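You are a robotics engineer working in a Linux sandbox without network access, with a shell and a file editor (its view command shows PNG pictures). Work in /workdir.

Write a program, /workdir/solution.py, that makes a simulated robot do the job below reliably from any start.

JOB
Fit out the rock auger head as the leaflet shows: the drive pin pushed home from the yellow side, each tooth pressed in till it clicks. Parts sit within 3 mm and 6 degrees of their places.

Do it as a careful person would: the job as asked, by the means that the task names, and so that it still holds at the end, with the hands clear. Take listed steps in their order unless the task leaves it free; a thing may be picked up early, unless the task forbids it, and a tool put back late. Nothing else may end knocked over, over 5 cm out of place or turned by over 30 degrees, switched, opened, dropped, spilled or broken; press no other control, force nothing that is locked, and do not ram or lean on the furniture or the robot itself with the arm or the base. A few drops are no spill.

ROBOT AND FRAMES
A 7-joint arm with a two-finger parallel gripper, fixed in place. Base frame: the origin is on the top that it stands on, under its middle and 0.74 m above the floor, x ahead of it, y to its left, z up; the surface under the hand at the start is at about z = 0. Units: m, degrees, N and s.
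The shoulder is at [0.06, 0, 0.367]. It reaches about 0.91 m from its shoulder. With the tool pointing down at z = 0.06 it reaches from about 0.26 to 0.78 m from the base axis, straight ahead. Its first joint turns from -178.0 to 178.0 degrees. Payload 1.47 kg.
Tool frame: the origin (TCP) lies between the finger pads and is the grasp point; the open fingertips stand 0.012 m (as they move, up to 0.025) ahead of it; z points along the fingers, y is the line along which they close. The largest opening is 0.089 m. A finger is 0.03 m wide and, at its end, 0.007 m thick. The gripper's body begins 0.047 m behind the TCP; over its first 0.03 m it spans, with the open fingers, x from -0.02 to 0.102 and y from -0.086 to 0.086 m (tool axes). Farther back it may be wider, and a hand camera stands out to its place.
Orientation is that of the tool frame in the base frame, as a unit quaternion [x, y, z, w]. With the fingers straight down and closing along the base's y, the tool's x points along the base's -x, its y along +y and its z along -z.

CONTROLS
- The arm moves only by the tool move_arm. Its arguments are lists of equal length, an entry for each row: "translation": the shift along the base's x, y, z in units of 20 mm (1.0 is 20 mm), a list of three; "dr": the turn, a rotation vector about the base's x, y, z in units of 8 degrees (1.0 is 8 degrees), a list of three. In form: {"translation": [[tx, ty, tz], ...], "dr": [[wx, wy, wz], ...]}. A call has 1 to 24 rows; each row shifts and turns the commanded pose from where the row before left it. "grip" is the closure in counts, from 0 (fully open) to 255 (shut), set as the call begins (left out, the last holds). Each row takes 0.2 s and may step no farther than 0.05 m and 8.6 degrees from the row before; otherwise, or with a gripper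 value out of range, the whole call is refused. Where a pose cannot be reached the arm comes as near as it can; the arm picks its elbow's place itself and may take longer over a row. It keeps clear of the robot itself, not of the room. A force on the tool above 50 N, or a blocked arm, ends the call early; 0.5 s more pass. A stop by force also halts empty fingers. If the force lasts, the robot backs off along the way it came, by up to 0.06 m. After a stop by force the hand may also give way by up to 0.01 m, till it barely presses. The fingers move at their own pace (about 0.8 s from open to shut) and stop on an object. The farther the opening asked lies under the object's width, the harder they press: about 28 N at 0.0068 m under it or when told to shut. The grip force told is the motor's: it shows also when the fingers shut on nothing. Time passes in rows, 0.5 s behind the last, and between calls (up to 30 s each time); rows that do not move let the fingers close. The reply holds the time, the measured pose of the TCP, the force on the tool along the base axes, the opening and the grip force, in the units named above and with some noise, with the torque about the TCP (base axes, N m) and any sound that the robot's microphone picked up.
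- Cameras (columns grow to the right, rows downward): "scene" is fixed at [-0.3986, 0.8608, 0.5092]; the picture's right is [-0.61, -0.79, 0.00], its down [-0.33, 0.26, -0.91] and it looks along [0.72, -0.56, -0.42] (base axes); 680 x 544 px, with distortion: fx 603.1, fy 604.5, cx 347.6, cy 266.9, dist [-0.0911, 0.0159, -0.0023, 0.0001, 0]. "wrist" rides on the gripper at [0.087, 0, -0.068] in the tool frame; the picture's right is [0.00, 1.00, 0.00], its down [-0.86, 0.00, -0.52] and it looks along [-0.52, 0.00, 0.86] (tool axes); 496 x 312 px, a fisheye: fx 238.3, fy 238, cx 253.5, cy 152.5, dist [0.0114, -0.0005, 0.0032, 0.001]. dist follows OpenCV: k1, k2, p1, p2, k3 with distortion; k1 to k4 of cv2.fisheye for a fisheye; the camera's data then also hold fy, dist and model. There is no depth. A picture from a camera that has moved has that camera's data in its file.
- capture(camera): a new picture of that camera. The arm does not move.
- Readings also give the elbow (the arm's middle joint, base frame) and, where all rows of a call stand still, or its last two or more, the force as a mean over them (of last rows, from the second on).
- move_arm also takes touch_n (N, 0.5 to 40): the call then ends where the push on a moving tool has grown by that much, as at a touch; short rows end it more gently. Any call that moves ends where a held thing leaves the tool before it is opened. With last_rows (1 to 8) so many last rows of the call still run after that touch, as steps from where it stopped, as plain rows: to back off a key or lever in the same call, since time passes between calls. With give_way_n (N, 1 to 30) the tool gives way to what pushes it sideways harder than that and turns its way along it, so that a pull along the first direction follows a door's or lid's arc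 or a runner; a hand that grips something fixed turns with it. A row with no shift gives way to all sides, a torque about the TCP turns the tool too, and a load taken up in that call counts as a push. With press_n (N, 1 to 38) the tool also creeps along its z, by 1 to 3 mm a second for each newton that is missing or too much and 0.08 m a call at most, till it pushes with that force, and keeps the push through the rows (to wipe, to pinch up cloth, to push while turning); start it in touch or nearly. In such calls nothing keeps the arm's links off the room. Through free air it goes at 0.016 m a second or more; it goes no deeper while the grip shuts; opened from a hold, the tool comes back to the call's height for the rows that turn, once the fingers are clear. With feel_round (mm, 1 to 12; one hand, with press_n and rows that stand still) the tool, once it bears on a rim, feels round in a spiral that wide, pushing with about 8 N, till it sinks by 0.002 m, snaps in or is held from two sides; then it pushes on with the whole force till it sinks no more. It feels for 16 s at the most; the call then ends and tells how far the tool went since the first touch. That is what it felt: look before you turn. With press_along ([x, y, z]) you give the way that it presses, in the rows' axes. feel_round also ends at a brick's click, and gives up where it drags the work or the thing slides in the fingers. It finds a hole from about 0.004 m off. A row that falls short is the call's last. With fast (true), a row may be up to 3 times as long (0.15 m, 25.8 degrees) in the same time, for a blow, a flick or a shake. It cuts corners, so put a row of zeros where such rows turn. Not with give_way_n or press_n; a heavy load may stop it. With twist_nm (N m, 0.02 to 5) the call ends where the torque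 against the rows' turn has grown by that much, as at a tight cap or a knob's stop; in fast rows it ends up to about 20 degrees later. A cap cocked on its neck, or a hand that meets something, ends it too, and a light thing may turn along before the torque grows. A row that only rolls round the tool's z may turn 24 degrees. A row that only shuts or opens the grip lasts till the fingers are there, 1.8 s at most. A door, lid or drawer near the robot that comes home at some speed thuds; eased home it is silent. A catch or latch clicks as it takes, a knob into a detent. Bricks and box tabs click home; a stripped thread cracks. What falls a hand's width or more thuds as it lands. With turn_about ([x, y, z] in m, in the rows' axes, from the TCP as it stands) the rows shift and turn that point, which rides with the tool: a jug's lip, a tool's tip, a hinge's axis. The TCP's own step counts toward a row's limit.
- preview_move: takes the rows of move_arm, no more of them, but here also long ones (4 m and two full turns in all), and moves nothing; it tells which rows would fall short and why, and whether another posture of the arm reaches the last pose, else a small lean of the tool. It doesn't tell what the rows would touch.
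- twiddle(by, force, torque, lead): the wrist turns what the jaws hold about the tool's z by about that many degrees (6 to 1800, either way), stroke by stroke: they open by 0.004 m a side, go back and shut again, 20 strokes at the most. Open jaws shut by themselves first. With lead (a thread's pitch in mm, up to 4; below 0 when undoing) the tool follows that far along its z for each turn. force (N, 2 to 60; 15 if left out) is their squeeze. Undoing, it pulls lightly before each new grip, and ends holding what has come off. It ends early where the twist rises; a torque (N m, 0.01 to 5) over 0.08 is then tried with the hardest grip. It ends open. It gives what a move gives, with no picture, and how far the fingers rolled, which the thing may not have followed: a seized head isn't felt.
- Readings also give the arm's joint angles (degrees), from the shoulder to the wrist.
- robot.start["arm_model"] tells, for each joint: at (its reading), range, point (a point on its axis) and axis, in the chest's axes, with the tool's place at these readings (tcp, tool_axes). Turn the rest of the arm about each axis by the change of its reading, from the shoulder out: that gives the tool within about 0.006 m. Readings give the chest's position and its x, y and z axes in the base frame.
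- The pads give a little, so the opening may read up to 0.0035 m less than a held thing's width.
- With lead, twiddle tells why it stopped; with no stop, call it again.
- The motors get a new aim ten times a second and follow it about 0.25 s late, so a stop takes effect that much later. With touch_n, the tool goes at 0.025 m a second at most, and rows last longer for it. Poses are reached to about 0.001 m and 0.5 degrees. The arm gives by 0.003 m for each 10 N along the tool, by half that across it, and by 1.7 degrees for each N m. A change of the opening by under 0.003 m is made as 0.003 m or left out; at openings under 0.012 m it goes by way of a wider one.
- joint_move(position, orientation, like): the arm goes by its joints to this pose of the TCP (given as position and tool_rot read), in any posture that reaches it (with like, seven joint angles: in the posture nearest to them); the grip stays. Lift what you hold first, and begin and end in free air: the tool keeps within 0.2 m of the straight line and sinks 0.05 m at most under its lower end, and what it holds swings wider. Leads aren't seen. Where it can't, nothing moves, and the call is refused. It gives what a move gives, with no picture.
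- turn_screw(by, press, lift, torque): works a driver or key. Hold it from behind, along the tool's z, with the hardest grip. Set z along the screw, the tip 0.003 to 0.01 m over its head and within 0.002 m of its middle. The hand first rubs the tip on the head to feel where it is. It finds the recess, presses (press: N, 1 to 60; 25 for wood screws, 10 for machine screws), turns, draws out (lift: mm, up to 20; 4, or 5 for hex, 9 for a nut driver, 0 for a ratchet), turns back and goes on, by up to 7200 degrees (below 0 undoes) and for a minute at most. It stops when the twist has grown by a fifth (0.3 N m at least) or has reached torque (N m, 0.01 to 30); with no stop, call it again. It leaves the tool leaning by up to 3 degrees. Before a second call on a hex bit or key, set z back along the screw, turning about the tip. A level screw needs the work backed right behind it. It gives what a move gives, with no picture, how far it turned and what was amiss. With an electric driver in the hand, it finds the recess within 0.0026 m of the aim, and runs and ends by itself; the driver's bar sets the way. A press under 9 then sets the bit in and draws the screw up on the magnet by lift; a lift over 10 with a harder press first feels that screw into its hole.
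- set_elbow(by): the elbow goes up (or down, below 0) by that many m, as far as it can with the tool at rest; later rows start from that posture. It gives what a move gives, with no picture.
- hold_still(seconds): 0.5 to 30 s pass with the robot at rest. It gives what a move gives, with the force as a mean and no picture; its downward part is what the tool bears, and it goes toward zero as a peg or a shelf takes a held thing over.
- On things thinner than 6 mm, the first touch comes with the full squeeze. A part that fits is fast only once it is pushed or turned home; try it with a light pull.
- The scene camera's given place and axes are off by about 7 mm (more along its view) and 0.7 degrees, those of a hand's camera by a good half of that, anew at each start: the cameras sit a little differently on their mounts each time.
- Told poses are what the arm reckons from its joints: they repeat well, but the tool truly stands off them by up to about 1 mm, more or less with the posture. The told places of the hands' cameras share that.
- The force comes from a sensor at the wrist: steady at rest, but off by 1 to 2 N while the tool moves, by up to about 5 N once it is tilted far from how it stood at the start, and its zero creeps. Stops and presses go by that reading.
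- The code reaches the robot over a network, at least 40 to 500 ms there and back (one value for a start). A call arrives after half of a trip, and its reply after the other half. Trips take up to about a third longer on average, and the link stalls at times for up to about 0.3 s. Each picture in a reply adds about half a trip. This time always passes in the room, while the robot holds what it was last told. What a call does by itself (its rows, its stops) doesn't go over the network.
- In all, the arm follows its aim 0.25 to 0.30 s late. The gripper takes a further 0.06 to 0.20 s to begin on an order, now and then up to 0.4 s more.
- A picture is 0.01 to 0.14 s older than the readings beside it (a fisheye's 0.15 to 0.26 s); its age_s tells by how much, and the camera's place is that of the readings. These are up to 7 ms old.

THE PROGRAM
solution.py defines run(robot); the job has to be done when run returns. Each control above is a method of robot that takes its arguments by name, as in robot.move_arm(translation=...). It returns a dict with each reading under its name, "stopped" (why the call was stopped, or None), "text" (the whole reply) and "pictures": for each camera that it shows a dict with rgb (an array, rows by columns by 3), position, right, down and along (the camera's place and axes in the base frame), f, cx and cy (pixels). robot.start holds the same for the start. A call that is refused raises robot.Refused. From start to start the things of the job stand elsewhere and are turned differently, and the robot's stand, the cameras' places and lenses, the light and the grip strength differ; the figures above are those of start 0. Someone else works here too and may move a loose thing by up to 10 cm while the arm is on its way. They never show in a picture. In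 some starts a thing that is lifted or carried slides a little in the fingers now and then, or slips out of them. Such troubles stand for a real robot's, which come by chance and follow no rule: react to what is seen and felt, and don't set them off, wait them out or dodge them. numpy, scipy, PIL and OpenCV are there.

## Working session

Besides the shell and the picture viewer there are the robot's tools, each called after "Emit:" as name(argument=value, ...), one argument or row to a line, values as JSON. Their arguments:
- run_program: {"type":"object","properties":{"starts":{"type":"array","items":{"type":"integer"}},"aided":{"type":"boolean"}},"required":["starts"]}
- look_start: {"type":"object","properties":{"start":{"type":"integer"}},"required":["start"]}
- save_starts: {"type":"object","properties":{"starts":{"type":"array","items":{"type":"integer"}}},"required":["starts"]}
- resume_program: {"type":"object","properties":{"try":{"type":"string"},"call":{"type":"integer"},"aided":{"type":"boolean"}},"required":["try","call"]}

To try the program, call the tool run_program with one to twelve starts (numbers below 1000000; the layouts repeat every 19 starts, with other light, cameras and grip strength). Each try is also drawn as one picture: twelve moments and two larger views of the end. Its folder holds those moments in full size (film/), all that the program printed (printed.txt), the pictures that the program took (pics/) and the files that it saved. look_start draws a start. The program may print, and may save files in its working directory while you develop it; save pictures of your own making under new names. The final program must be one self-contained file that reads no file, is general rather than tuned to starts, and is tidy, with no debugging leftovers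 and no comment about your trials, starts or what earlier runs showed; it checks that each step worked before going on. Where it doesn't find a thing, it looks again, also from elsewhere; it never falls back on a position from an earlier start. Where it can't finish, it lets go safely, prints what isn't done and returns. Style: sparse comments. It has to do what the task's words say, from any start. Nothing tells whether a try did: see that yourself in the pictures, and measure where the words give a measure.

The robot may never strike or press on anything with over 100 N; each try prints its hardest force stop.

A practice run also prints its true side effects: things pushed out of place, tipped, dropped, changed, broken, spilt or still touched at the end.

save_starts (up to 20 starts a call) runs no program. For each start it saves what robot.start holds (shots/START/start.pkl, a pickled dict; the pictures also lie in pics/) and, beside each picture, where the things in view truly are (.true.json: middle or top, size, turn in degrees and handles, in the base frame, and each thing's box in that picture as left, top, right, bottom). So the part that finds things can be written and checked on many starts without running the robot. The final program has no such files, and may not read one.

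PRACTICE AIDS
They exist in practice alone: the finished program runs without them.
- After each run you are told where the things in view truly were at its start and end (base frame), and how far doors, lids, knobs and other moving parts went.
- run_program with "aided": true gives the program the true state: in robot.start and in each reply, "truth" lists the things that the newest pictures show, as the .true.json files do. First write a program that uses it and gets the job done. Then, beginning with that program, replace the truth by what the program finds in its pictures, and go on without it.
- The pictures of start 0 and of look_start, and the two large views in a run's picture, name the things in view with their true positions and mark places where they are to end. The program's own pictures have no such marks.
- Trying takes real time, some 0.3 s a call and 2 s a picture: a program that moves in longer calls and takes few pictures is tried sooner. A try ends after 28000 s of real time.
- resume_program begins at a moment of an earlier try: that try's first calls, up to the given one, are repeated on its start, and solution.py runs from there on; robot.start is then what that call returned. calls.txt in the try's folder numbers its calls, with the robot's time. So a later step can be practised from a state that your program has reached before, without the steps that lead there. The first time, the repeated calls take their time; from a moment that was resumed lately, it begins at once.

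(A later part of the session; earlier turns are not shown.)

```bash
cd /workdir; cat src/p4_vision.py
```

```text
# ---------------------------------------------------------------- pictures

WOOD = np.array([175.0, 145.0, 100.0])
# For each colour, the mix of red, green and blue that falls at its edge and is blind to shade on wood.
CONTRAST = {'blue': (-0.45, 0, 0.78), 'red': (0.65, -0.78, 0), 'orange': (0.65, -0.78, 0), 'brass': (0.25, 0.3, -0.87),
            'yellow': (0.3, 0.3, -0.7), 'steel': (-0.35, -0.18, 0.87), 'white': (-0.2, 0.1, 0.87),
            'dark': (-0.75, -0.45, 0.1), 'hole': (-0.58, -0.58, -0.58)}


class Shot:
    """A picture with its camera, and for the hand's camera the tool's pose and opening."""

    def __init__(self, picture, tool=None, opening=None):
        R = Rotation.from_matrix(np.array([picture['right'], picture['down'], picture['along']]).T).as_matrix()
        self.told = self.T = pose(picture['position'], R)
        self.focal = np.array([picture['f'], picture.get('fy', picture['f'])])
        self.centre = np.array([picture['cx'], picture['cy']])
        self.k, self.fisheye = np.array(picture.get('dist', [0] * 5), float), picture.get('model') == 'fisheye'
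        self.tool, self.opening = tool, opening
        self.raw = cv2.GaussianBlur(np.asarray(picture['rgb'], np.float32), (0, 0), 0.6)
        self.size = np.array(self.raw.shape[1::-1])
        self.balance(np.ones(3))

    def balance(self, gain):
        self.rgb, self.maps = self.raw * gain.astype(np.float32), {}

    def wood(self):
        """The colour of the commonest warm pixels."""
        r, g, b = self.raw[::3, ::3].reshape(-1, 3).T
        warm = (r > 60) & (r < 250) & (b > 0.35 * r) & (b < 0.8 * r) & (g > 0.66 * r) & (g < r)
        return np.c_[r, g, b][warm]

    def project(self, P, T=None):
        T, k = self.T if T is None else T, self.k
        Q = (P - T[:3, 3]) @ T[:3, :3]
        if self.fisheye:
            r = np.hypot(Q[..., 0], Q[..., 1]) + 1e-12
            t = np.minimum(np.arctan2(r, Q[..., 2]), 1.6)
            return Q[..., :2] * (t * np.polyval([*k[3::-1], 1], t * t) / r)[..., None] * self.focal + self.centre
        x, y = (np.clip(Q[..., i] / np.maximum(Q[..., 2], 1e-3), -1.2, 1.2) for i in (0, 1))
        r2 = x * x + y * y
        g = 1 + r2 * (k[0] + r2 * (k[1] + r2 * k[4]))
        return np.stack([x * g + 2 * k[2] * x * y + k[3] * (r2 + 2 * x * x),
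                         y * g + k[2] * (r2 + 2 * y * y) + 2 * k[3] * x * y], -1) * self.focal + self.centre

    def rays(self, uv):
        m, k = (np.asarray(uv, float) - self.centre) / self.focal, self.k
        d = np.hypot(m[..., 0], m[..., 1]) + 1e-12
        t = d
        for _ in range(5):
            t = d / np.polyval([*k[3::-1], 1] if self.fisheye else [k[1], k[0], 1], t * t)
        t = t if self.fisheye else np.arctan(t)
        return np.concatenate([m * (np.sin(t) / d)[..., None], np.cos(t)[..., None]], -1) @ self.T[:3, :3].T

    def on_level(self, uv, z):
        ray = self.rays(uv)
        return self.T[:3, 3] + ray * ((z - self.T[2, 3]) / np.minimum(ray[..., 2], -0.05))[..., None]

    def inside(self, uv, rim=4):
        ok = np.all((uv > rim) & (uv < self.size - 1 - rim), -1)
        return ok & (np.linalg.norm(uv - self.centre, axis=-1) < 255 - rim) if self.fisheye else ok

    def sample(self, image, uv, how=cv2.INTER_LINEAR):
        uv = uv.astype(np.float32)
        return cv2.remap(image, uv[..., 0], uv[..., 1], how, borderMode=cv2.BORDER_REPLICATE)

    def likeness(self, colour):
        """How much each pixel looks like the colour, 0 to 1."""
        if colour not in self.maps:
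            r, g, b = np.moveaxis(self.rgb + 4, 2, 0)
            light, cold, redness = (r + g + b) / 3, 2 * b / (r + g), r / g

            def up(v, lo, hi):
                return np.clip((v - lo) / (hi - lo), 0, 1)

            self.maps[colour] = {
                'blue': lambda: up(b / r, 1.3, 1.9) * up(g / r, 1.15, 1.45) * up(g, 45, 70),
                'red': lambda: up(redness, 1.6, 2.3) * up(b / g, 0.62, 0.8),
                'orange': lambda: up(redness, 1.4, 1.75) * up(b / g, 0.8, 0.62),
                'brass': lambda: up(cold, 0.56, 0.44) * up(redness, 1.55, 1.38),
                'yellow': lambda: up(cold, 0.55, 0.4) * up(redness, 1.6, 1.4) * up(light, 70, 110),
                'steel': lambda: up(cold, 0.72, 0.88) * up(b / r, 1.6, 1.3) * up(light, 45, 70),
                'grey': lambda: up(cold, 0.75, 0.9) * up(b / r, 1.7, 1.4) * up(light, 190, 160),
                'white': lambda: up(cold, 0.72, 0.84) * up(b, 125, 165),
                'dark': lambda: up(cold, 0.68, 0.82) * up(light, 125, 95) * up(b / r, 1.7, 1.4),
            }[colour]().astype(np.float32)
        return self.maps[colour]

    def blockers(self, bodies):
        return list(bodies) + ([] if self.tool is None else [Body('hand', self.tool, Hand.at(self.opening).shape)])

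    def free_run(self, rays, bodies):
        """How far each ray gets before one of the bodies or the fingers stop it."""
        run = np.full(len(rays), np.inf)
        for body in self.blockers(bodies):
            run = np.minimum(run, body.hits(self.T[:3, 3], rays).min(0))
        return run

    def unhidden(self, bodies):
        """Marks, at half size, the pixels that show none of the bodies, the robot's stand or the fingers."""
        key = tuple(b.T.tobytes() for b in bodies)
        if key not in self.maps:
            uv = np.stack(np.meshgrid(*(np.arange(0, n, 2) for n in self.size)), -1)
            free = np.isinf(self.free_run(self.rays(uv.reshape(-1, 2)), bodies + FIXED)).reshape(uv.shape[:2])
            self.maps[key] = cv2.erode(free.astype(np.float32), np.ones((3, 3)))
        return self.maps[key]

    def sees(self, P, bodies, slack=0.003):
        to = P - self.T[:3, 3]
        return self.inside(self.project(P)) & (self.free_run(unit(to), bodies) > np.linalg.norm(to, axis=1) - slack)


def circle(centre, axis, radius, n=28):
    t = np.arange(n) * 2 * np.pi / n
    out = np.c_[np.cos(t), np.sin(t), np.zeros(n)] @ (np.eye(3) if abs(axis[2]) > 0.999 else swing(EZ, axis)).T
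    return centre + radius * out, np.cross(axis, out), out


def segment(a, b, out, gap=0.003):
    n = int(np.clip(np.linalg.norm(b - a) / gap, 2, 24))
    share = (np.arange(n)[:, None] + 1) / (n + 1)
    return a + share * (b - a), np.tile(unit(b - a), (n, 1)), np.tile(out, (n, 1))


def contour(piece, eye):
    """Curves on a loft that may bound it as seen from the eye: points, tangents and outward directions."""
    if piece.round:
        curves = [circle(z * EZ, EZ, r, int(12 + 1000 * r)) for z, r in zip(piece.z, piece.size)]
        eye = apply(inv(piece.at), eye)
        slope = np.diff(piece.size)[0] / np.diff(piece.z)[0]
        lean = (piece.size[0] + slope * (eye[2] - piece.z[0])) / np.hypot(*eye[:2])
        for side in (-1, 1) if abs(lean) < 0.95 else ():
            t = np.arctan2(eye[1], eye[0]) + side * np.arccos(lean)
            out = np.array([np.cos(t), np.sin(t), 0])
            curves.append(segment(*(r * out + z * EZ for z, r in zip(piece.z, piece.size)), out, 0.002))
        R = piece.at[:3, :3].T
        return [(apply(piece.at, P), along @ R, out @ R) for P, along, out in curves]
    low, high = piece.rings
    pairs = [(ring[i - 1], ring[i]) for ring in (low, high) for i in range(4)] + list(zip(low, high))
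    return [segment(a, b, unit((a + b) / 2 - piece.middle)) for a, b in pairs]


class Edges:
    """Model edge points of one body in one picture, in the body's frame."""

    def __init__(self, shot, T, curves):
        self.shot = shot
        self.P, along, out = (np.vstack([c[0][i] for c in curves]) for i in range(3))
        self.contrast = np.vstack([np.tile(CONTRAST.get(colour, (0, 0, 0)), (len(c[0]), 1)) for c, colour in curves])
        self.uv = shot.project(apply(T, self.P))
        tangent = unit(shot.project(apply(T, self.P + 1e-4 * along)) - self.uv)
        self.normal = np.c_[-tangent[:, 1], tangent[:, 0]]
        self.normal *= np.sign(np.sum(self.normal * (shot.project(apply(T, self.P + 1e-4 * out)) - self.uv), 1))[:, None]

    def keep(self, which):
        self.P, self.contrast, self.uv, self.normal = (a[which] for a in (self.P, self.contrast, self.uv, self.normal))

    def measure(self, width):
        """Finds each edge along its normal."""
        s = np.arange(-width - 1, width + 1.01, 0.25)
        line = self.uv[:, None] + self.normal[:, None] * s[:, None]
        side = np.c_[-self.normal[:, 1], self.normal[:, 0]][:, None]
        profile = sum(self.shot.sample(self.shot.rgb, line + k * side, cv2.INTER_CUBIC) for k in (-0.8, 0, 0.8)) / 3
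        fall, s = (profile[:, :-6] - profile[:, 6:]) / 1.5, s[3:-3]
        fall = np.where(self.contrast.any(1)[:, None], np.einsum('nsc,nc->ns', fall, self.contrast),
                        np.linalg.norm(fall, axis=2))
        a, b, c = fall[:, :-2], fall[:, 1:-1], fall[:, 2:]
        merit = np.where((b >= a) & (b >= c), b, 0) * np.exp(-0.5 * (s[1:-1] / width) ** 2)
        n, i = np.arange(len(b)), merit.argmax(1)
        a, b, c = a[n, i], b[n, i], c[n, i]
        offset = s[1:-1][i] + 0.25 * np.clip(0.5 * (a - c) / np.minimum(a - 2 * b + c, -1e-6), -1, 1)
        self.found = self.uv + self.normal * offset[:, None]
        self.weight = np.where(merit[n, i] > 0, np.clip((b - 2.5) / 7, 0, 1), 0)

    def misses(self, T, camera=None):
        return np.sum((self.shot.project(apply(T, self.P), camera) - self.found) * self.normal, 1)


def part_edges(body, shot, others):
    """The outline of a body and the rims of its holes, as far as the picture shows them."""
    eye, lofts = apply(inv(body.T), shot.T[:3, 3]), body.shape.lofts
    curves = [(c, piece.colour) for piece in lofts if piece.colour in CONTRAST for c in contour(piece, eye)]
    holes = [(circle(c, a, r), 'hole') for c, a, r in body.shape.holes if unit(eye - c) @ a > 0.45]
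    edges = Edges(shot, body.T, curves + holes)
    names = np.concatenate([np.full(len(c[0]), colour, object) for c, colour in curves + holes])
    palette = np.array([piece.colour for piece in lofts] + [''], object)
    distance = np.linalg.norm(apply(body.T, edges.P) - shot.T[:3, 3], axis=1)
    ok, shown = shot.inside(edges.uv), []
    for offset in (-1, 0.8, 2.5):
        rays = shot.rays(edges.uv + offset * edges.normal)
        shown.append(palette[np.vstack([body.hits(shot.T[:3, 3], rays), np.full(len(rays), 9.0)]).argmin(0)])
    for offset in (-2, 2):
        ok &= shot.free_run(shot.rays(edges.uv + offset * edges.normal), others) > distance - 0.002
    ok &= body.hits(shot.T[:3, 3], shot.rays(edges.uv)).min(0) > distance - 0.003
    ok &= (names == 'hole') | ((shown[0] == names) & (shown[1] != names) & (shown[2] != names))
    minor = np.isin(names, ['dark', 'steel']) & (shown[2] != '')
    if body.kind == 'collar':
        edges.contrast[names == 'hole'] = np.negative(CONTRAST['steel'])
        ok &= (names != 'hole') | ((edges.P - [0, 0, 0.01]) @ eye > -0.3 * 0.018 * np.hypot(*eye[:2]))
    edges.keep(ok & ~minor)
    return edges


def head_edges(body, shot, others):
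    eye, curves = apply(inv(body.T), shot.T[:3, 3]), []
    for T in POCKETS:
        facing = unit(eye - T[:3, 3]) @ T[:3, 2]
        if facing > 0.35:
            curves += [(circle(T[:3, 3], T[:3, 2], 0.01212), 'hole'), (circle(T[:3, 3], T[:3, 2], 0.01883), None)]
        if facing < 0.85:
            curves += [(c, None) for c in contour(Loft('grey', -23, -2, 18.83, at=T), eye)[2:]]
    curves += [(segment(WEDGE[0], WEDGE[1], -EY), 'yellow'), (segment(WEDGE[2], WEDGE[3], EY), 'yellow'),
               (circle(0.09 * EZ, EZ, 0.0279), None)]
    if eye[0] < 0.1:
        curves.append((segment(WEDGE[1], WEDGE[2], EX), 'yellow'))
    edges = Edges(shot, body.T, curves)
    distance = np.linalg.norm(apply(body.T, edges.P) - shot.T[:3, 3], axis=1)
    ok = shot.inside(edges.uv) & (body.hits(shot.T[:3, 3], shot.rays(edges.uv + 0.5 * edges.normal)).min(0) > distance - 0.009)
    for offset in (-3, 3):
        ok &= shot.free_run(shot.rays(edges.uv + offset * edges.normal), others) > distance - 0.012
    edges.keep(ok)
    return edges


def nudged(T, pivot, axes, x):
    """T shifted by x[:3] mm and turned by x[3:] degrees about the pivot, both in the given axes."""
    R = spin(axes @ x[3:6])
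    return pose(pivot - R @ pivot + axes @ x[:3] * MM, R) @ T


def fit(bodies, spreads, shots, others, widths, axes=np.eye(3), mount=(0,) * 6):
    """Moves the bodies onto the edges in the shots; a spread is a prior in mm and degrees.

    Each body is told the share and count of its edge points that agree. With mount, a prior
    for the error of the camera's place, that error is fitted too and returned.
    """
    spread = np.array(list(spreads) + [mount], float)
    x, free = np.zeros(spread.shape), spread.ravel() > 0
    starts, cameras = [(b.T, b.middle) for b in bodies], [shot.T for shot in shots]

    def misses(k, edges, camera, x):
        return edges.misses(nudged(*starts[k], axes, x[k]), camera @ pose(x[-1, :3] * MM, spin(x[-1, 3:])))

    for body in bodies:
        body.share, body.count = 0.0, 0
    for width in widths:
        sets = [(k, (head_edges if b.kind == 'head' else part_edges)(b, shot, others + bodies[:k] + bodies[k + 1:]), camera)
                for k, b in enumerate(bodies) for shot, camera in zip(shots, cameras)]
        sets = [s for s in sets if len(s[1].P) > 3]
        if not sets:
            break
        r, J = [], []
        for k, edges, camera in sets:
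            edges.measure(width)
            r.append(misses(k, edges, camera, x))
            J.append(np.zeros((len(edges.P), x.size)))
            for i in np.r_[6 * k:6 * k + 6, x.size - 6:x.size]:
                if free[i]:
                    J[-1][:, i] = (misses(k, edges, camera, x + 1e-2 * np.eye(x.size)[i].reshape(x.shape)) - r[-1]) / 1e-2
        r, J, weight = np.concatenate(r), np.vstack(J)[:, free], np.concatenate([s[1].weight for s in sets])
        step, prior = np.zeros(free.sum()), 1 / spread.ravel()[free] ** 2
        for scale in np.geomspace(width, max(0.2 * width, 0.5), 8):
            w = weight / (1 + ((r + J @ step) / scale) ** 2) ** 1.5
            step = -np.linalg.solve(J.T @ (J * w[:, None]) + np.diag(prior), J.T @ (w * r) + prior * x.ravel()[free])
        x.ravel()[free] += step
        good, owner = (np.abs(r + J @ step) < 1) & (weight > 0.2), np.concatenate([np.full(len(s[1].P), s[0]) for s in sets])
        for k, body in enumerate(bodies):
            body.T, body.count = nudged(*starts[k], axes, x[k]), int(good[owner == k].sum())
            body.share = body.count / max((owner == k).sum(), 1)
        for shot, camera in zip(shots, cameras):
            shot.T = camera @ pose(x[-1, :3] * MM, spin(x[-1, 3:]))
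    return pose(x[-1, :3] * MM, spin(x[-1, 3:]))


def level_map(shots, others, colours, z, low, cells, cell, bias=0.5):
    """Likeness maps of the level z as seen from above, less the bias; unseen cells are zero."""
    X = np.stack(np.meshgrid(*(low[i] + cell * np.arange(cells) for i in (0, 1)), z, indexing='ij'), -1)[:, :, 0]
    maps, cover = np.zeros((len(colours), cells, cells)), np.full((cells, cells), 0.01)
    for shot in shots:
        uv = shot.project(X)
        steep = (shot.T[2, 3] - z) / np.linalg.norm(X - shot.T[:3, 3], axis=2)
        weight = shot.sample(shot.unhidden(others), uv / 2) * shot.inside(uv) * steep ** 2
        maps += [(shot.sample(shot.likeness(c), uv) - bias) * weight for c in colours]
        cover += weight
    return (maps / cover).astype(np.float32)


def match_level(shots, others, regions, z, centre, reach, headings, cell=0.004):
    """The place and heading at which flat regions (colour, polygons, weight) suit the pictures best."""
    half = int(max(np.linalg.norm(p, axis=1).max() for _, polygons, _ in regions for p in polygons) / cell) + 1
    cells = 2 * (int(reach / cell) + half) + 1
    low = np.array(centre[:2]) - cell * (cells // 2)
    maps = level_map(shots, others, [r[0] for r in regions], z, low, cells, cell)
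    best = (-np.inf, None)
    for heading in headings:
        R, score = spin(EZ * heading), 0
        for (_, polygons, weight), seen in zip(regions, maps):
            stamp = np.zeros((2 * half + 1,) * 2, np.float32)
            for polygon in polygons:
                corners = (np.asarray(polygon) @ R[:2, :2].T / cell + half)[:, ::-1]
                cv2.fillPoly(stamp, [np.round(corners * 16).astype(np.int32)], 1, shift=4)
            score = score + cv2.matchTemplate(seen, stamp * (2 * weight / stamp.sum()), cv2.TM_CCORR)
        i = np.unravel_index(score.argmax(), score.shape)
        if score[i] > best[0]:
            best = (score[i], pose([*(low + cell * (np.array(i) + half)), 0], R))
    return best[0] / sum(abs(r[2]) for r in regions), best[1]


def sector(a, b, inner, outer):
    t = np.radians(np.linspace(a, b, 8))
    arc = np.c_[np.cos(t), np.sin(t)]
    return np.vstack([arc * inner, arc[::-1] * outer])


def find_head(shot):
    """Looks for the yellow wedge in the grey flight."""
    beside = [sector(16, 50, 0.04, 0.1), sector(-45, -16, 0.04, 0.1)]
    regions = [('yellow', [sector(-8, 8, 0.045, 0.102)], 2), ('grey', beside, 1), ('grey', [sector(50, 315, 0.01, 0.09)], 1)]
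    score, T = match_level([shot], [], regions, 0.067, (0.3, 0), 0.72, range(0, 360, 10), 0.005)
    heading = np.degrees(np.arctan2(T[1, 0], T[0, 0]))
    return match_level([shot], [], regions, 0.067, T[:3, 3], 0.02, heading + np.arange(-9, 10, 1.5), 0.002)
```

```bash
cd /workdir; cat src/p5_finding.py src/p6_scene.py
```

```text
# ---------------------------------------------------------------- finding the things

# For each part: its main colour, that colour's height when at rest, and the radii of its patch as seen from above.
PATCHES = {'collar': ('steel', 8, 17, 28), 'pilot': ('orange', 35, 0, 22), 'pin': ('red', 10, 0, 10),
           'sleeve': ('brass', 28, 0, 17), 'tooth': ('blue', 15, 0, 17)}
# How a part can rest on a level top (tilt and roll), the usual way first.
RESTS = {'collar': [(0, 0)], 'pilot': [(0, 0), (90, 0), (90, 90)], 'pin': [(86, 0), (180, 0)],
         'sleeve': [(0, 0), (180, 0), (79, 0)], 'tooth': [(93, 0), (0, 0)]}
ON_TOP = (3, 3, 0, 0, 0, 6)
COUNTS = {'collar': 1, 'pilot': 1, 'pin': 1, 'sleeve': 4, 'tooth': 4}


def rectangle(x0, x1, y0, y1):
    return np.array([[x0, y0], [x1, y0], [x1, y1], [x0, y1]]) * MM


def heading_of(T):
    return np.degrees(np.arctan2(T[1, 0], T[0, 0]))


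def find_leaflet(shots, head):
    around = [rectangle(4, 30, -230, 230), rectangle(-30, 4, 216, 250), rectangle(-30, 4, -250, -216)]
    regions = [('white', [rectangle(-25, -2, -205, 205)], 2), ('white', [rectangle(-25, -2, y, y + 30) for y in (-208, 178)], 1),
               ('white', around[:1], -2), ('white', around[1:], -1)]
    score, T = match_level(shots, [head], regions, 0.005, apply(head.T, -0.18 * EX), 0.14, heading_of(head.T) + np.arange(-30, 31, 2))
    leaflet = Body('leaflet', T)
    fit([leaflet], [(8, 8, 0, 0, 0, 2)], shots, [head] + FIXED, (6, 4, 2))
    return score, leaflet


def find_block(shots, others):
    holes = [rectangle(x - 5, x + 5, y - 5, y + 5) for x in (-31, 31) for y in (-31, 31)]
    regions = [('white', [rectangle(-48, 48, -18, 18), rectangle(-18, 18, -48, 48)], 2), ('white', holes, -1),
               ('steel', [rectangle(-45, 45, y, y + 10) for y in (-64, 54)], 0.5),
               ('steel', [rectangle(x, x + 12, -45, 45) for x in (-68, 56)], -1)]
    score, T = match_level(shots, others, regions, 0.024, others[0].T[:3, 3], 0.45, range(0, 180, 5))
    block = Body('block', T)
    fit([block], [(5, 5, 0, 0, 0, 3)], shots, others + FIXED, (4, 2))
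    return score, block


def resting(kind, tilt, roll):
    """A part at rest on the level z = 0, with its middle over the origin."""
    T, shape = turned(EY, tilt) @ turned(EZ, roll), SHAPES[kind]
    return shifted(T, -np.r_[apply(T, shape.middle)[:2], apply(T, shape.corners)[:, 2].min()])


def spots(kind, shots, others, centre, reach, floor=0.0, cell=0.003):
    """Places where a patch of the part's colour and size shows, the best first."""
    colour, z, inner, outer = PATCHES[kind]
    cells = 2 * int(reach / cell) + 1
    low = np.array(centre[:2]) - cell * (cells // 2)
    seen = level_map(shots, others, [colour], floor + z * MM, low, cells, cell, 0)[0]
    r = np.hypot(*np.mgrid[-14:15, -14:15]) * cell / MM
    patch, rim = (r >= inner) & (r <= outer), (r < inner - 3) | ((r > outer + 4) & (r < outer + 12))
    score = cv2.filter2D(seen, -1, patch / patch.sum() - rim / rim.sum())
    peaks = np.argwhere((score >= cv2.dilate(score, np.ones((7, 7)))) & (score > 0.17))
    return [np.r_[low + cell * i, floor] for i in sorted(peaks, key=lambda i: -score[tuple(i)])[:COUNTS[kind] + 4]]


class Window:
    """The piece of a picture round one place, for comparing with drawings of a part."""

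    def __init__(self, shot, kind, place, others, play):
        self.shot, self.key = shot, PATCHES[kind][0]
        distance = np.linalg.norm(place - shot.T[:3, 3])
        scale = 1.15 * shot.focal[0] / distance
        self.play, self.rim = int(play * scale) + 1, int(0.006 * scale) + 1
        self.half = int(SHAPES[kind].radius * scale) + self.rim + 1
        self.uv = shot.project(place).round()
        span = np.arange(-self.half - self.play, self.half + self.play + 1)
        uv = self.uv + np.stack(np.meshgrid(span, span), -1)
        self.clear = shot.inside(uv)
        if self.clear.any():
            self.clear[self.clear] = shot.free_run(shot.rays(uv[self.clear]), others) > distance - 0.005
        self.clear = cv2.erode(self.clear.astype(np.float32), np.ones((3, 3)))
        self.main, self.second = (shot.sample(shot.likeness(c), uv) * self.clear for c in (self.key, SHAPES[kind].lofts[0].colour))

    def compare(self, body, shifts):
        """For each shift of the body, as shares of its drawing: main colour met, spilt and seen; second colour met and seen."""
        shot, n = self.shot, 2 * self.half + 1
        origin, eye = shot.project(body.middle), apply(inv(body.T), shot.T[:3, 3])
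        layers = [(p.colour, p.corners) for p in sorted(body.shape.lofts, key=lambda p: -abs(p.z.mean() - eye[2]))]
        layers += [('hole', circle(c, a, r)[0]) for c, a, r in body.shape.holes if (eye - c) @ a > 0]
        label = np.zeros((n, n), np.uint8)
        for colour, points in layers:
            uv = shot.project(apply(body.T, points)) - origin + self.half
            hull = cv2.convexHull(((uv - 0.5 * unit(uv - uv.mean(0))) * 16).astype(np.int32))
            cv2.fillConvexPoly(label, hull, {'hole': 2, 'dark': 3, 'steel': 3, self.key: 1}.get(colour, 4), shift=4)
        main, second = (label == 1).astype(np.uint8), label == 3
        rim = (cv2.dilate(main, np.ones((2 * self.rim + 1,) * 2)) > main) & ((label != 2) | (body.kind == 'collar'))
        pairs = [(self.main, main), (self.main, rim), (self.clear, main), (self.second, second), (self.clear, second)]
        uv = shot.project(body.middle + shifts)[None] - self.uv + self.play
        return [shot.sample(cv2.matchTemplate(seen, drawn / np.float32(main.sum() + 1), cv2.TM_CCORR), uv)[0] for seen, drawn in pairs]


def agreement(body, windows, shifts=np.zeros((1, 3))):
    """How well the body suits the pictures (0 to 1), and in how many pictures' worth it is seen."""
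    met, spilt, seen, second_met, second_seen = np.sum([w.compare(body, shifts) for w in windows] + [np.zeros((5, len(shifts)))], 0)
    return 2 * met / (met + spilt + seen + 0.1) * (0.7 + 0.3 * (second_met + 0.01) / (second_seen + 0.01)), seen


def windows_on(kind, place, shots, others, play):
    windows = [Window(shot, kind, place, others, play) for shot in shots if shot.inside(shot.project(place), -15)]
    return [w for w in windows if w.clear.any()]


def convincing(part, windows):
    part.score, part.seen = (v[0] for v in agreement(part, windows))
    return part.seen > 0.4 and part.score > 0.45 and part.score * part.share > 0.34


def recognise(kind, spot, shots, others):
    """The resting pose near the spot that suits the pictures best."""
    windows = windows_on(kind, spot + PATCHES[kind][1] * MM * EZ, shots, others, 0.03)
    shifts = np.array(list(itertools.product(*[np.arange(-0.021, 0.022, 0.0015)] * 2, [0])))
    best = (-1, None)
    for k, (tilt, roll) in enumerate(RESTS[kind]):
        headings = range(0, 360, 12) if tilt % 180 else range(0, 180, 10) if kind in ('pilot', 'pin') else [0]
        for heading in headings:
            T = pose(spot) @ turned(EZ, heading) @ resting(kind, tilt, roll)
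            score = agreement(Body(kind, T), windows, shifts)[0] - 0.04 * (k > 0)
            if score.max() > best[0]:
                best = (score.max(), shifted(T, shifts[score.argmax()]))
    if best[0] < 0.25:
        return None
    part = Body(kind, best[1])
    fit([part], [ON_TOP], [w.shot for w in windows], others, (3, 2, 1.5))
    return part if convincing(part, windows) else None
# ---------------------------------------------------------------- knowing the table

class Scene:
    """Takes pictures and keeps track of where everything is."""

    def __init__(self, robot, arm):
        self.robot, self.arm = robot, arm
        self.mount = inv(arm.T) @ Shot(robot.start['pictures']['wrist']).told
        self.fix, self.gain = np.eye(4), None
        self.head = self.block = self.leaflet = None
        self.loose, self.fitted, self.ground = [], [], None

    def fixtures(self):
        return [b for b in (self.head, self.block, self.leaflet) if b is not None] + self.fitted

    def bodies(self, but=None):
        return [b for b in self.fixtures() + self.loose if b is not but]

    def missing(self, kind):
        return COUNTS[kind] - sum(b.kind == kind for b in self.fitted + self.loose)

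    def shoot(self):
        shot = Shot(self.robot.capture(camera='wrist')['pictures']['wrist'], self.arm.T, self.arm.opening)
        shot.T = shot.told @ self.fix
        shot.balance(WOOD / np.median(shot.wood(), 0) if self.gain is None else self.gain)
        return shot

    def visit(self, poses, costs, load=None):
        """Travels to the best of the poses that can be had."""
        arm = self.arm
        Q, strain = arm.kin.reach(poses[:, None], self.bodies())
        costs = costs + strain + np.abs(Q[:, 0] - arm.q).max(1) / 250
        tries = 0
        for i in np.argsort(costs)[:min(np.isfinite(costs).sum(), 80)]:
            if hand_room(poses[i:i + 1], arm.opening, self.bodies() + FIXED, 0.03)[0] > 0.015 and tries < 6:
                try:
                    return arm.travel(Q[i, 0], poses[i], self.bodies(), load)
                except Trouble:
                    tries += 1
        raise Trouble('no place to look from')

    def view(self, target, distance, towards=-EZ):
        """A picture of the target, looking as nearly in the given direction as is easy."""
        looks = [-EZ] + [spin(EZ * a) @ spin(EY * b) @ -EZ for b in (15, 30, 45) for a in range(0, 360, 45)]
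        cameras = np.array([pose(target - distance * d, swing(-EZ, d) @ spin(EZ * roll) @ DOWN @ spin(-EX * 8))
                            for d in looks for roll in range(0, 360, 30)])
        poses = cameras @ inv(self.mount)
        lean = np.degrees(np.arccos(-poses[:, 2, 2]))
        self.visit(poses, np.repeat([angle(d, towards) / 25 for d in looks], 12) + (lean / 45) ** 2)
        return self.shoot()

    def seek_head(self):
        hints = []
        for name in ('wrist', 'scene'):
            shot = Shot(self.robot.start['pictures'][name])
            shot.balance(WOOD / np.median(shot.wood(), 0))
            hints.append(find_head(shot))
        places = [T[:3, 3] for score, T in sorted(hints, key=lambda h: -h[0]) if score > 0.6]
        places += [spin(EZ * a) @ [0.48, 0, 0] for a in (0, 40, -40, 80, -80)]
        for place in places:
            shot = self.view(place, 0.5)
            score, T = find_head(shot)
            if score > 0.75:
                self.head = Body('head', T)
                self.leaflet = Body('leaflet', T @ pose([-0.16, 0, 0]))
                X = apply(T, np.array([[x, y, 0] for x in np.arange(0.05, 0.25, 0.01) for y in np.arange(-0.25, 0.25, 0.01)]))
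                seen = shot.sees(X, [self.head])
                self.gain = WOOD / np.median(shot.sample(shot.raw, shot.project(X[None, seen]))[0], 0)
                shot.balance(self.gain)
                return shot
        raise Trouble('the auger head was not found')

    def ring(self):
        """Four close pictures of the head, with the hand turned a quarter each time."""
        over = self.head.T[:3, 3] + 0.215 * EZ
        outward = np.degrees(np.arctan2(over[1], over[0] - 0.06))
        shots, turns = [], np.array([0, -15, 15])
        for roll in np.array([135, 45, -45, -135]) * (1 if self.arm.q[6] > 0 else -1):
            self.visit(np.array([pose(over, spin(EZ * (outward + 180 - roll + t)) @ DOWN) for t in turns]), np.abs(turns) / 15)
            shots.append(self.shoot())
        return shots

    def survey(self):
        """Finds everything, and with it the camera's true place on the hand."""
        shots = [self.seek_head()]
        head, centre = self.head, self.head.T[:3, 3].copy()
        shots += [self.view(apply(head.T, np.array([0.04, y, 0])), 0.45) for y in (-0.24, 0.24)]
        self.leaflet = self.insist(lambda: find_leaflet(shots, head), 0.4, shots, [(-0.18, 0.15), (-0.18, -0.15)], 'the leaflet')
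        shots += self.ring()
        self.fix = fit([head], [(8, 8, 0, 0, 0, 3)], shots, [], (9, 7, 5, 3, 2, 1.5), mount=(4, 4, 5, 0.4, 0.4, 0.4))
        if head.share < 0.6:
            raise Trouble('the auger head does not look as expected')
        self.block = self.insist(lambda: find_block(shots, self.fixtures()), 0.55, shots, [(0, 0.25), (0.25, 0), (0, -0.25)], 'the block')
        self.update(shots, centre, 0.55)
        bodies = [head, self.block] + self.loose
        self.fix = self.fix @ fit(bodies, [(3, 3, 0, 0, 0, 1)] * 2 + [ON_TOP] * len(self.loose), shots,
                                  [self.leaflet] + FIXED, (3, 2, 1.5), mount=(3, 3, 3, 0.4, 0.4, 0.4))
        hull = cv2.convexHull(np.array([b.middle[:2] for b in bodies], np.float32))
        span = np.arange(-0.9, 0.9, 0.02)
        self.ground = np.array([(x, y, 0) for x in span for y in span if cv2.pointPolygonTest(hull, (x, y), False) > 0])

    def insist(self, finder, enough, shots, places, name):
        for place in places + [None]:
            score, body = finder()
            if score > enough:
                return body
            if place:
                shots.append(self.view(apply(self.head.T, np.r_[place, 0]), 0.45))
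        raise Trouble(name + ' was not found')

    def update(self, shots, centre, reach):
        """Brings the loose parts round the centre up to date."""
        doubtful = []
        for part in list(self.loose):
            others = self.bodies(part) + FIXED
            windows = windows_on(part.kind, part.middle, shots, others, 0.008)
            if np.linalg.norm(part.middle - centre) > reach or agreement(part, windows)[1][0] < 0.45:
                doubtful.append(part)
                continue
            fit([part], [ON_TOP], [w.shot for w in windows], others, (4, 2.5, 1.5))
            if not convincing(part, windows):
                self.loose.remove(part)
        for kind in COUNTS:
            if not self.missing(kind) and all(part.kind != kind for part in doubtful):
                continue
            found = [recognise(kind, spot, shots, self.bodies() + FIXED) for spot in spots(kind, shots, self.fixtures(), centre, reach)
                     if all(np.linalg.norm((p.middle - spot)[:2]) > 0.018 for p in self.loose if p.kind == kind)]
            for part in sorted(filter(None, found), key=lambda p: -p.score * p.share):
                kin = sorted((p for p in self.loose if p.kind == kind), key=lambda p: np.linalg.norm(p.middle - part.middle))
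                if kin and np.linalg.norm(kin[0].middle - part.middle) < 0.02:
                    continue
                stale = [p for p in kin if p in doubtful and np.linalg.norm(p.middle - part.middle) < 0.13]
                if stale and not self.missing(kind):
                    self.loose.remove(stale[0])
                if self.missing(kind):
                    self.loose.append(part)
```

```bash
cd /workdir; cat src/p7_plan.py src/p8_job.py; cat dev/hook.py dev/run_x1.py
```

```text
# ---------------------------------------------------------------- choosing grips

DEPTHS = {'collar': 0.05, 'pilot': 0.04, 'pin': 0.042, 'sleeve': 0.028, 'tooth': 0.026}
SEATS = {'collar': [pose(0.09 * EZ)], 'pilot': [pose(0.1 * EZ)], 'pin': [pose([-0.023, 0, 0.122]) @ turned(EY, 90)],
         'sleeve': [T @ pose(-0.028 * EZ) for T in POCKETS], 'tooth': [T @ pose(-0.017 * EZ) for T in POCKETS]}
# Where a part can be pinched: height on its axis and width (mm). The first is the one for fitting it.
HANDLES = {'collar': [(5, 56)], 'pilot': [(32, 38)], 'pin': [(52, 16), (33, 9), (20, 9)], 'sleeve': [(32.5, 34), (14, 23)],
           'tooth': [(42, 25), (29, 28), (17, 15), (7, 15)]}
# For fitting: the hand's lean from the part's axis, the fingertips' leading corner (across and along, mm), and a cost.
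LEANS = {'collar': [(0, 15, 1.8, 0), (12, 9, 1.8, 0.6), (24, 6, 1.6, 1.2)],
         'pilot': [(0, 15, 21, 0), (15, 15, 18, 0.2), (23, 13, 20, 0.3), (30, 12, 15, 0.4), (45, 8, 12, 0.7), (60, 0, 10, 1)],
         'pin': [(90, -5, 44, 0.2), (78, 0.8, 44, 0)],
         'sleeve': [(0, 15, 29, 0), (15, 10, 28.5, 0.3), (30, 7, 28.8, 0.7), (45, 4, 28.8, 1.2), (60, 1, 28.8, 1.5)],
         'tooth': [(0, 15, 33.5, 0), (35, 13.5, 28.5, 0.3), (45, 10.5, 29, 0), (60, 4.5, 33, 0.2), (75, -2.5, 33.5, 0.6)]}
HOVER = 0.014


class Grip:
    """A tool pose in the part's frame, in all the rolls round the part's axis that come to the same."""

    def __init__(self, kind, G, width, cost=0.0):
        step = {'pilot': 180, 'pin': 90}.get(kind, 10)
        self.rolls = np.array([turned(EZ, roll) for roll in range(0, 360, step)]) @ G
        self.width, self.cost = width, cost


def variants(kind, G, width, cost):
    return [Grip(kind, turned(EZ, roll) @ G @ turned(EZ, flip), width, cost)
            for roll in (0, 90)[:1 + (kind == 'pilot')] for flip in (0, 180)[:1 + (G[2, 2] > -0.999)]]


def fitting_grips(kind):
    width = HANDLES[kind][0][1] * MM
    return [grip for lean, across, along, cost in LEANS[kind] for grip in variants(
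        kind, pose([across * MM, 0, along * MM]) @ turned(EY, lean) @ pose([-0.015, 0, tip_reach(width)], DOWN), width, cost)]


def carrying_grips(kind):
    grips, part = [], Body(kind, np.eye(4))
    depths = {'pilot': (4, 13), 'pin': (-2, 3.5, 6)}.get(kind, (3.5, 8, 13))
    for (z, width), lean, side, depth in itertools.product(HANDLES[kind], range(0, 181, 15), (0, -9, 9), depths):
        G = pose(z * MM * EZ) @ turned(EY, lean) @ pose([side * MM, 0, tip_reach(width * MM) - depth * MM], DOWN)
        if (depth > 0 or width == 16) and hand_room(G[None], width * MM, [part], table=False)[0] > -0.0004:
            cost = abs(side) / 25 + 0.6 * (depth < 5) + abs(z - part.middle[2] / MM) / 35
            for twist in (0, -12, 12) if kind in ('pilot', 'pin') else (0,):
                grips += variants(kind, turned(EZ, twist) @ G, width * MM, cost + abs(twist) / 10)
    return grips


def along(T, way, step=0.008):
    """Poses from T through the shifts of a way."""
    stops = np.vstack([np.zeros(3), way])
    shifts = np.vstack([np.linspace(a, b, int(np.linalg.norm(b - a) / step) + 2)[1:] for a, b in zip(stops, stops[1:])])
    return shifted(np.tile(T, (len(shifts), 1, 1)), shifts)


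class Stop:
    """One end of a carry: the part there, the grip G and tool pose T, the opening, and the ways out when empty and loaded."""

    def __init__(self, part, G, width, cost):
        self.part, self.G, self.T, self.width, self.cost = part, G, part.T @ G, width, cost
        self.opening, self.ways, self.postures = None, {}, {}

    def path(self, name):
        return [shifted(self.T, shift) for shift in self.ways[name]]


class Planner:
    def __init__(self, arm, scene):
        self.kin, self.scene = arm.kin, scene
        self.failed = []

    def candidates(self, part, grips, bodies):
        """The grips on a part that the arm reaches and that seem free, the easiest first."""
        G = np.concatenate([grip.rolls for grip in grips])
        widths, cost = np.array([(grip.width, grip.cost) for grip in grips for _ in grip.rolls]).T
        Ts = part.T @ G
        ok = Ts[:, 2, 2] < -0.15
        for T in self.failed:
            ok &= (np.abs(Ts - T) * [1, 1, 1, 8]).max((1, 2)) > 0.2
        for width in set(widths):
            i = np.flatnonzero(ok & (widths == width))
            if len(i):
                ok[i] = apply(Ts[i], Hand.at(width).corners)[..., 2].min(1) > 0.0012
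            i = i[ok[i]]
            if len(i):
                ok[i] = clearance(Ts[i], Hand.at(width + 0.007).corners, bodies, far=0.002) > 0
        cost[~ok] = np.inf
        if ok.any():
            cost[ok] += self.kin.reach(Ts[ok, None], bodies)[1] + (np.arccos(-Ts[ok, 2, 2].clip(-1, 1)) / 1.1) ** 2
        return [Stop(part, G[i], widths[i], cost[i]) for i in np.argsort(cost) if np.isfinite(cost[i])]

    def take_way(self, stop, name, way, bodies):
        """Notes the way in the stop if the arm can follow it."""
        Q, strain = self.kin.reach(np.array([[stop.T, shifted(stop.T, way[-1] / 2), shifted(stop.T, way[-1])]]), bodies)
        if np.isfinite(strain[0]):
            stop.ways[name], stop.postures[name] = way, Q[0, -1]
        return np.isfinite(strain[0])

    def on_table(self, stop, bodies):
        """Finds the opening and the ways in and out for a grip on a resting part; returns what they cost."""
        T, part = stop.T, stop.part
        gaps = [(gap, hand_room(T[None], stop.width + gap, bodies, 0.012, False)[0]) for gap in (0.018, 0.012, 0.008)
                if hand_room(T[None], stop.width + gap, [part])[0] > 0.001]
        gap, room = max(gaps, key=lambda g: min(g[0] / 2, g[1] - 0.001), default=(0, 0))
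        if room < 0.0015:
            return np.inf
        stop.opening, back = stop.width + gap, -T[:3, 2]
        asides = [unit((T[:3, 3] - p) * [1, 1, 0]) for p in (self.scene.head.T[:3, 3], 0.05 * EX)]
        ways = [[0.08 * unit(back + EZ)], [0.08 * back], [0.08 * EZ], [0.03 * back, 0.03 * back + 0.06 * EZ]]
        ways += [[0.005 * EZ, 0.008 * EZ + d * v, 0.08 * EZ + d * v] for v in asides for d in (0.02, 0.04)]
        ways += [[0.08 * unit(back + 0.5 * v)] for v in asides] + [[0.06 * back - 0.02 * asides[1]], [0.05 * back]]
        load = apply(inv(stop.G), part.shape.points)
        leeway = max(0, 0.005 - clearance(T[None], load, bodies, far=0.012, table=False)[0])
        best = {'empty': 0, 'loaded': 0}
        for way in ways:
            Ts = along(T, way)
            free = hand_room(Ts, stop.opening, bodies, 0.012, False).min()
            if free < min(best.values()) + 0.0012:
                continue
            rooms = {'empty': free * (hand_room(Ts, stop.opening, [part], table=False).min() > 0.001),
                     'loaded': min(free, clearance(Ts, load, bodies, far=0.012, table=False).min() + leeway)}
            for name, value in rooms.items():
                if value > best[name] + 0.0012 and self.take_way(stop, name, way, bodies):
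                    best[name] = value
            if min(best.values()) > max(min(room, 0.006) - 0.0012, 0):
                break
        least = min(room, gap / 2, 0.007, *best.values())
        return 2 * (1 - least / 0.007) ** 2 if least > 0 else np.inf

    def in_seat(self, stop, bodies):
        """The same for a part in its seat."""
        T, axis = stop.T, stop.part.axis
        stop.opening, way = stop.width + 0.009, [(DEPTHS[stop.part.kind] + HOVER) * axis]
        if min(hand_room(T[None], w, bodies)[0] for w in (stop.width, stop.opening)) < 0.0003:
            return np.inf
        room = hand_room(along(shifted(T, 0.005 * axis), way), stop.opening, bodies, 0.012).min()
        if room > 0.002 and self.take_way(stop, 'loaded', way, bodies):
            for way in ([0.06 * unit(axis - T[:3, 2])], [-0.06 * T[:3, 2]], [0.06 * axis], [0.01 * axis, 0.01 * axis + 0.05 * EZ]):
                if hand_room(along(T, way), stop.opening, bodies + [stop.part]).min() > 0.002:
                    if self.take_way(stop, 'empty', way, bodies):
                        return 2 * (1 - min(room, 0.006) / 0.006) ** 2
        return np.inf

    def best_stop(self, part, grips, seated=False, limit=np.inf, skip=None):
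        bodies, best = self.scene.bodies(skip or part) + FIXED, None
        for stop in self.candidates(part, grips, bodies)[:150]:
            if stop.cost >= limit:
                break
            stop.cost += (self.in_seat if seated else self.on_table)(stop, bodies)
            if stop.cost < limit:
                best, limit = stop, stop.cost - 0.05
        return best

    def direct(self, parts, seats, limit, skip=None):
        """The cheapest pair of stops that takes one of the parts to one of the seats with a single grip."""
        best = None
        for grip in sorted(fitting_grips(parts[0].kind), key=lambda g: g.cost):
            picks = [self.best_stop(part, [grip], False, limit, skip) for part in parts]
            pick = min(filter(None, picks), key=lambda s: s.cost, default=None)
            puts = [self.best_stop(seat, [grip], True, limit - pick.cost + grip.cost) for seat in seats] if pick else []
            put = min(filter(None, puts), key=lambda s: s.cost, default=None)
            if put:
                best, limit = (pick, put), pick.cost + put.cost - grip.cost - 0.05
        return best

    def places(self, part):
        """Free places on the table, the best first."""
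        X = self.scene.ground
        room = np.min([b.distance(X + z * EZ, 0.12) for b in self.scene.bodies(part) + FIXED for z in (0.01, 0.08)], 0)
        cost = 12 * (0.12 - room) + 4 * np.abs(np.linalg.norm(X - 0.06 * EX, axis=1) - 0.5)
        chosen = []
        for i in np.argsort(cost):
            if room[i] > 0.05 and len(chosen) < 4 and all(np.linalg.norm(X[i] - p) > 0.08 for p in chosen):
                chosen.append(X[i])
        return chosen

    def set_down(self, part, grip, seats):
        """A stop that leaves a held part on the table so that it is easier to fit."""
        fallback = None
        for place in self.places(part):
            puts, outward = [], np.degrees(np.arctan2(place[1], place[0] - 0.06))
            for k, (tilt, roll) in enumerate(RESTS[part.kind]):
                for heading in (180, 135, -135, 90, -90) if tilt % 180 or part.kind == 'pilot' else (0,):
                    T = pose(place) @ turned(EZ, outward + heading) @ resting(part.kind, tilt, roll)
                    put = self.best_stop(Body(part.kind, T), [grip], skip=part) if tilt != 180 and (tilt or part.kind != 'tooth') else None
                    puts += [(put.cost + k, len(puts), put)] if put else []
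            for _, _, put in sorted(puts):
                if not seats or self.direct([put.part], seats, 1.8, part):
                    return put
                fallback = fallback or put
        return fallback
# ---------------------------------------------------------------- the job

class Job:
    def __init__(self, robot):
        self.robot, self.arm = robot, Arm(robot)
        self.scene = Scene(robot, self.arm)
        self.planner = Planner(self.arm, self.scene)
        self.held = self.G = None

    def approach(self, stop):
        """Goes over the part and looks; tells whether the plan still stands."""
        arm, scene, part = self.arm, self.scene, stop.part
        arm.grip(stop.opening)
        arm.travel(stop.postures['empty'], stop.path('empty')[-1], scene.bodies())
        before = {id(p): p.T for p in scene.loose}
        scene.update([scene.shoot()], part.middle, 0.2)
        if part not in scene.loose or apart(part.T, before[id(part)])[0] > 0.004:
            return False
        stop.T = part.T @ stop.G
        return True

    def pick(self, stop):
        arm, scene, part = self.arm, self.scene, stop.part
        way = stop.path('empty')[-2::-1] + [stop.T]
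        if not arm.follow(way, step=0.005, touch_n=8):
            raise Trouble('something is in the way of the fingers')
        arm.go(stop.T, exact=True)
        scene.update([scene.shoot()], part.middle, 0.1)
        self.G = inv(part.T) @ arm.T
        arm.grip(0)
        scene.loose.remove(part)
        self.held = part
        arm.follow(stop.path('loaded'), step=0.015)
        self.look_in_hand()

    def look_in_hand(self):
        shot, part = self.scene.shoot(), self.held
        part.T = self.arm.T @ inv(self.G)
        fit([part], [(1, 0.7, 1, 0.5, 2, 0.5)], [shot], self.scene.bodies(), (5, 3, 2, 1.5), self.arm.T[:3, :3])
        self.G = inv(part.T) @ self.arm.T
        return shot

    def load(self):
        return apply(inv(self.G), self.held.shape.points)

    def aim(self, stop):
        """The tool's pose that has the held part in its seat, as the camera sees both."""
        scene, part = self.scene, self.held
        shot = self.look_in_hand()
        head = Body('head', scene.head.T)
        fit([head], [(1, 1, 1, 0, 0, 0)], [shot], scene.fitted + [part], (3, 2, 1.5))
        seat = head.T @ inv(scene.head.T) @ stop.part.T @ stop.G @ inv(self.G)
        return head, seat


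# ---- dev hooks
import pickle, time
LOG=[];JOB=[None];_out=open('log.txt','w')
def log(*a):
    print('%6.1f'%(JOB[0].arm.reply['time_s'] if JOB[0] else 0),*a,file=_out,flush=True)
_shoot=Scene.shoot
def _s(self):
    s=_shoot(self);j=JOB[0]
    LOG.append(dict(raw=np.clip(s.raw+.5,0,255).astype(np.uint8),told=s.told,T=s.T,tool=s.tool,opening=s.opening,gain=self.gain,t=self.arm.reply['time_s'],
      bodies=[(b.kind,b.T.copy()) for b in self.bodies()],nfit=len(self.fitted),held=j and j.held and (j.held.kind,j.G.copy())))
    log('shot',len(LOG)-1)
    return s
Scene.shoot=_s
def dump(**k): pickle.dump(dict(shots=LOG,**k),open('log.pkl','wb'))
np.set_printoptions(precision=2,suppress=True,linewidth=200)
_travel=Arm.travel
def _t(self,q,T,b,load=None):
    try: _travel(self,q,T,b,load)
    except Trouble as e: log('travel fail',e,q,self.reply['text'][-150:]); raise
Arm.travel=_t
_init=Job.__init__
def _i(self,robot):
    JOB[0]=None;_init(self,robot);JOB[0]=self
Job.__init__=_i
_fit=fit
def fit(bodies,spreads,shots,others,widths,axes=np.eye(3),mount=(0,)*6):
    B=[(b.T,b.middle) for b in bodies];r=_fit(bodies,spreads,shots,others,widths,axes,mount)
    if len(shots)==1 and LOG:
        for b,(T,m) in zip(bodies,B):
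            LOG[-1].setdefault('fits',[]).append((b.kind,b.T.copy()))
            if VERBOSE: log('   fit',b.kind,(b.middle-m)@axes*1e3,spin_of(b.T[:3,:3]@T[:3,:3].T)@axes,'%.2f %d'%(b.share,b.count))
    return r
VERBOSE=True
def rel(job,T):
    """part pose error in seat frame"""
    E=inv(T)@job.arm.T@inv(job.G);return 'pos %s rot %s F %s w %.1f'%(E[:3,3]*1e3,spin_of(E[:3,:3]),job.arm.force@T[:3,:3],job.arm.opening*1e3)
def run(robot):
    job=Job(robot);arm,sc,pl=job.arm,job.scene,job.planner
    try:
        sc.survey();log('found',[p.kind for p in sc.loose])
        for kind,n in (('collar',1),('pilot',1),('pin',1),('sleeve',4),('tooth',2)):
            seats=[Body(kind,sc.head.T@S) for S in SEATS[kind]]
            while len(seats)>COUNTS[kind]-n:
                pick,put=pl.direct([p for p in sc.loose if p.kind==kind],seats,3)
                log('==',kind,pick.cost,put.cost,angle(-pick.G[:3,2],EZ),pick.G[2,0])
                if not job.approach(pick): log('moved');continue
                job.pick(pick);log('width',arm.opening,arm.reply['gripper_force'],arm.force)
                arm.travel(put.postures['loaded'],put.path('loaded')[-1],sc.bodies(),job.load())
                log('width',arm.opening,arm.force,arm.q)
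                head,S=job.aim(put)
                S0=head.T@inv(sc.head.T)@put.part.T
                # keep the roll of the planned tool pose
                cur=put.T@inv(job.G)
                if kind in('pilot','pin'): R=min((S0[:3,:3]@spin(EZ*a) for a in range(0,360,90)),key=lambda R:np.linalg.norm(spin_of(R@cur[:3,:3].T)))
                else: R=swing(cur[:3,2],S0[:3,2])@cur[:3,:3]
                S=pose(S0[:3,3],R);ax=S[:3,2];T=S@job.G;D=DEPTHS[kind]
                arm.go(shifted(T,(D+0.004)*ax),exact=True);arm.rest();log('mouth',rel(job,S))
                ok=arm.follow([shifted(T,-0.003*ax)],step=0.002,touch_n=6);log('in',ok,rel(job,S),arm.reply['stopped'])
                r=arm.note(robot.move_arm(**arm.rows([arm.T]*8),press_n={'tooth':35,'pin':30}.get(kind,12),press_along=(-ax).tolist()));log('press',rel(job,S),'|',r['text'])
                e=(inv(S)@arm.T@inv(job.G))[2,3]
                if e>0.005:
                    r=arm.note(robot.move_arm(**arm.rows([arm.T]*8),press_n={'tooth':35,'pin':30}.get(kind,12),feel_round=4,press_along=(-ax).tolist()));log('feel',rel(job,S),'|',r['text'])
                job.look_in_hand();log('seen',rel(job,S))
                arm.grip(put.opening);log('open',rel(job,S))
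                b=job.held;job.held=None
                arm.follow([shifted(arm.T,w) for w in put.ways['empty']],step=0.015)
                b.T=S.copy();fit([b],[(1,1,3,1,1,1)],[sc.shoot()],sc.bodies(),(5,3,2),S[:3,:3])
                seats.remove(put.part);sc.fitted.append(Body(kind,S))
    finally: dump(head=sc.head.T,fix=sc.fix)
```

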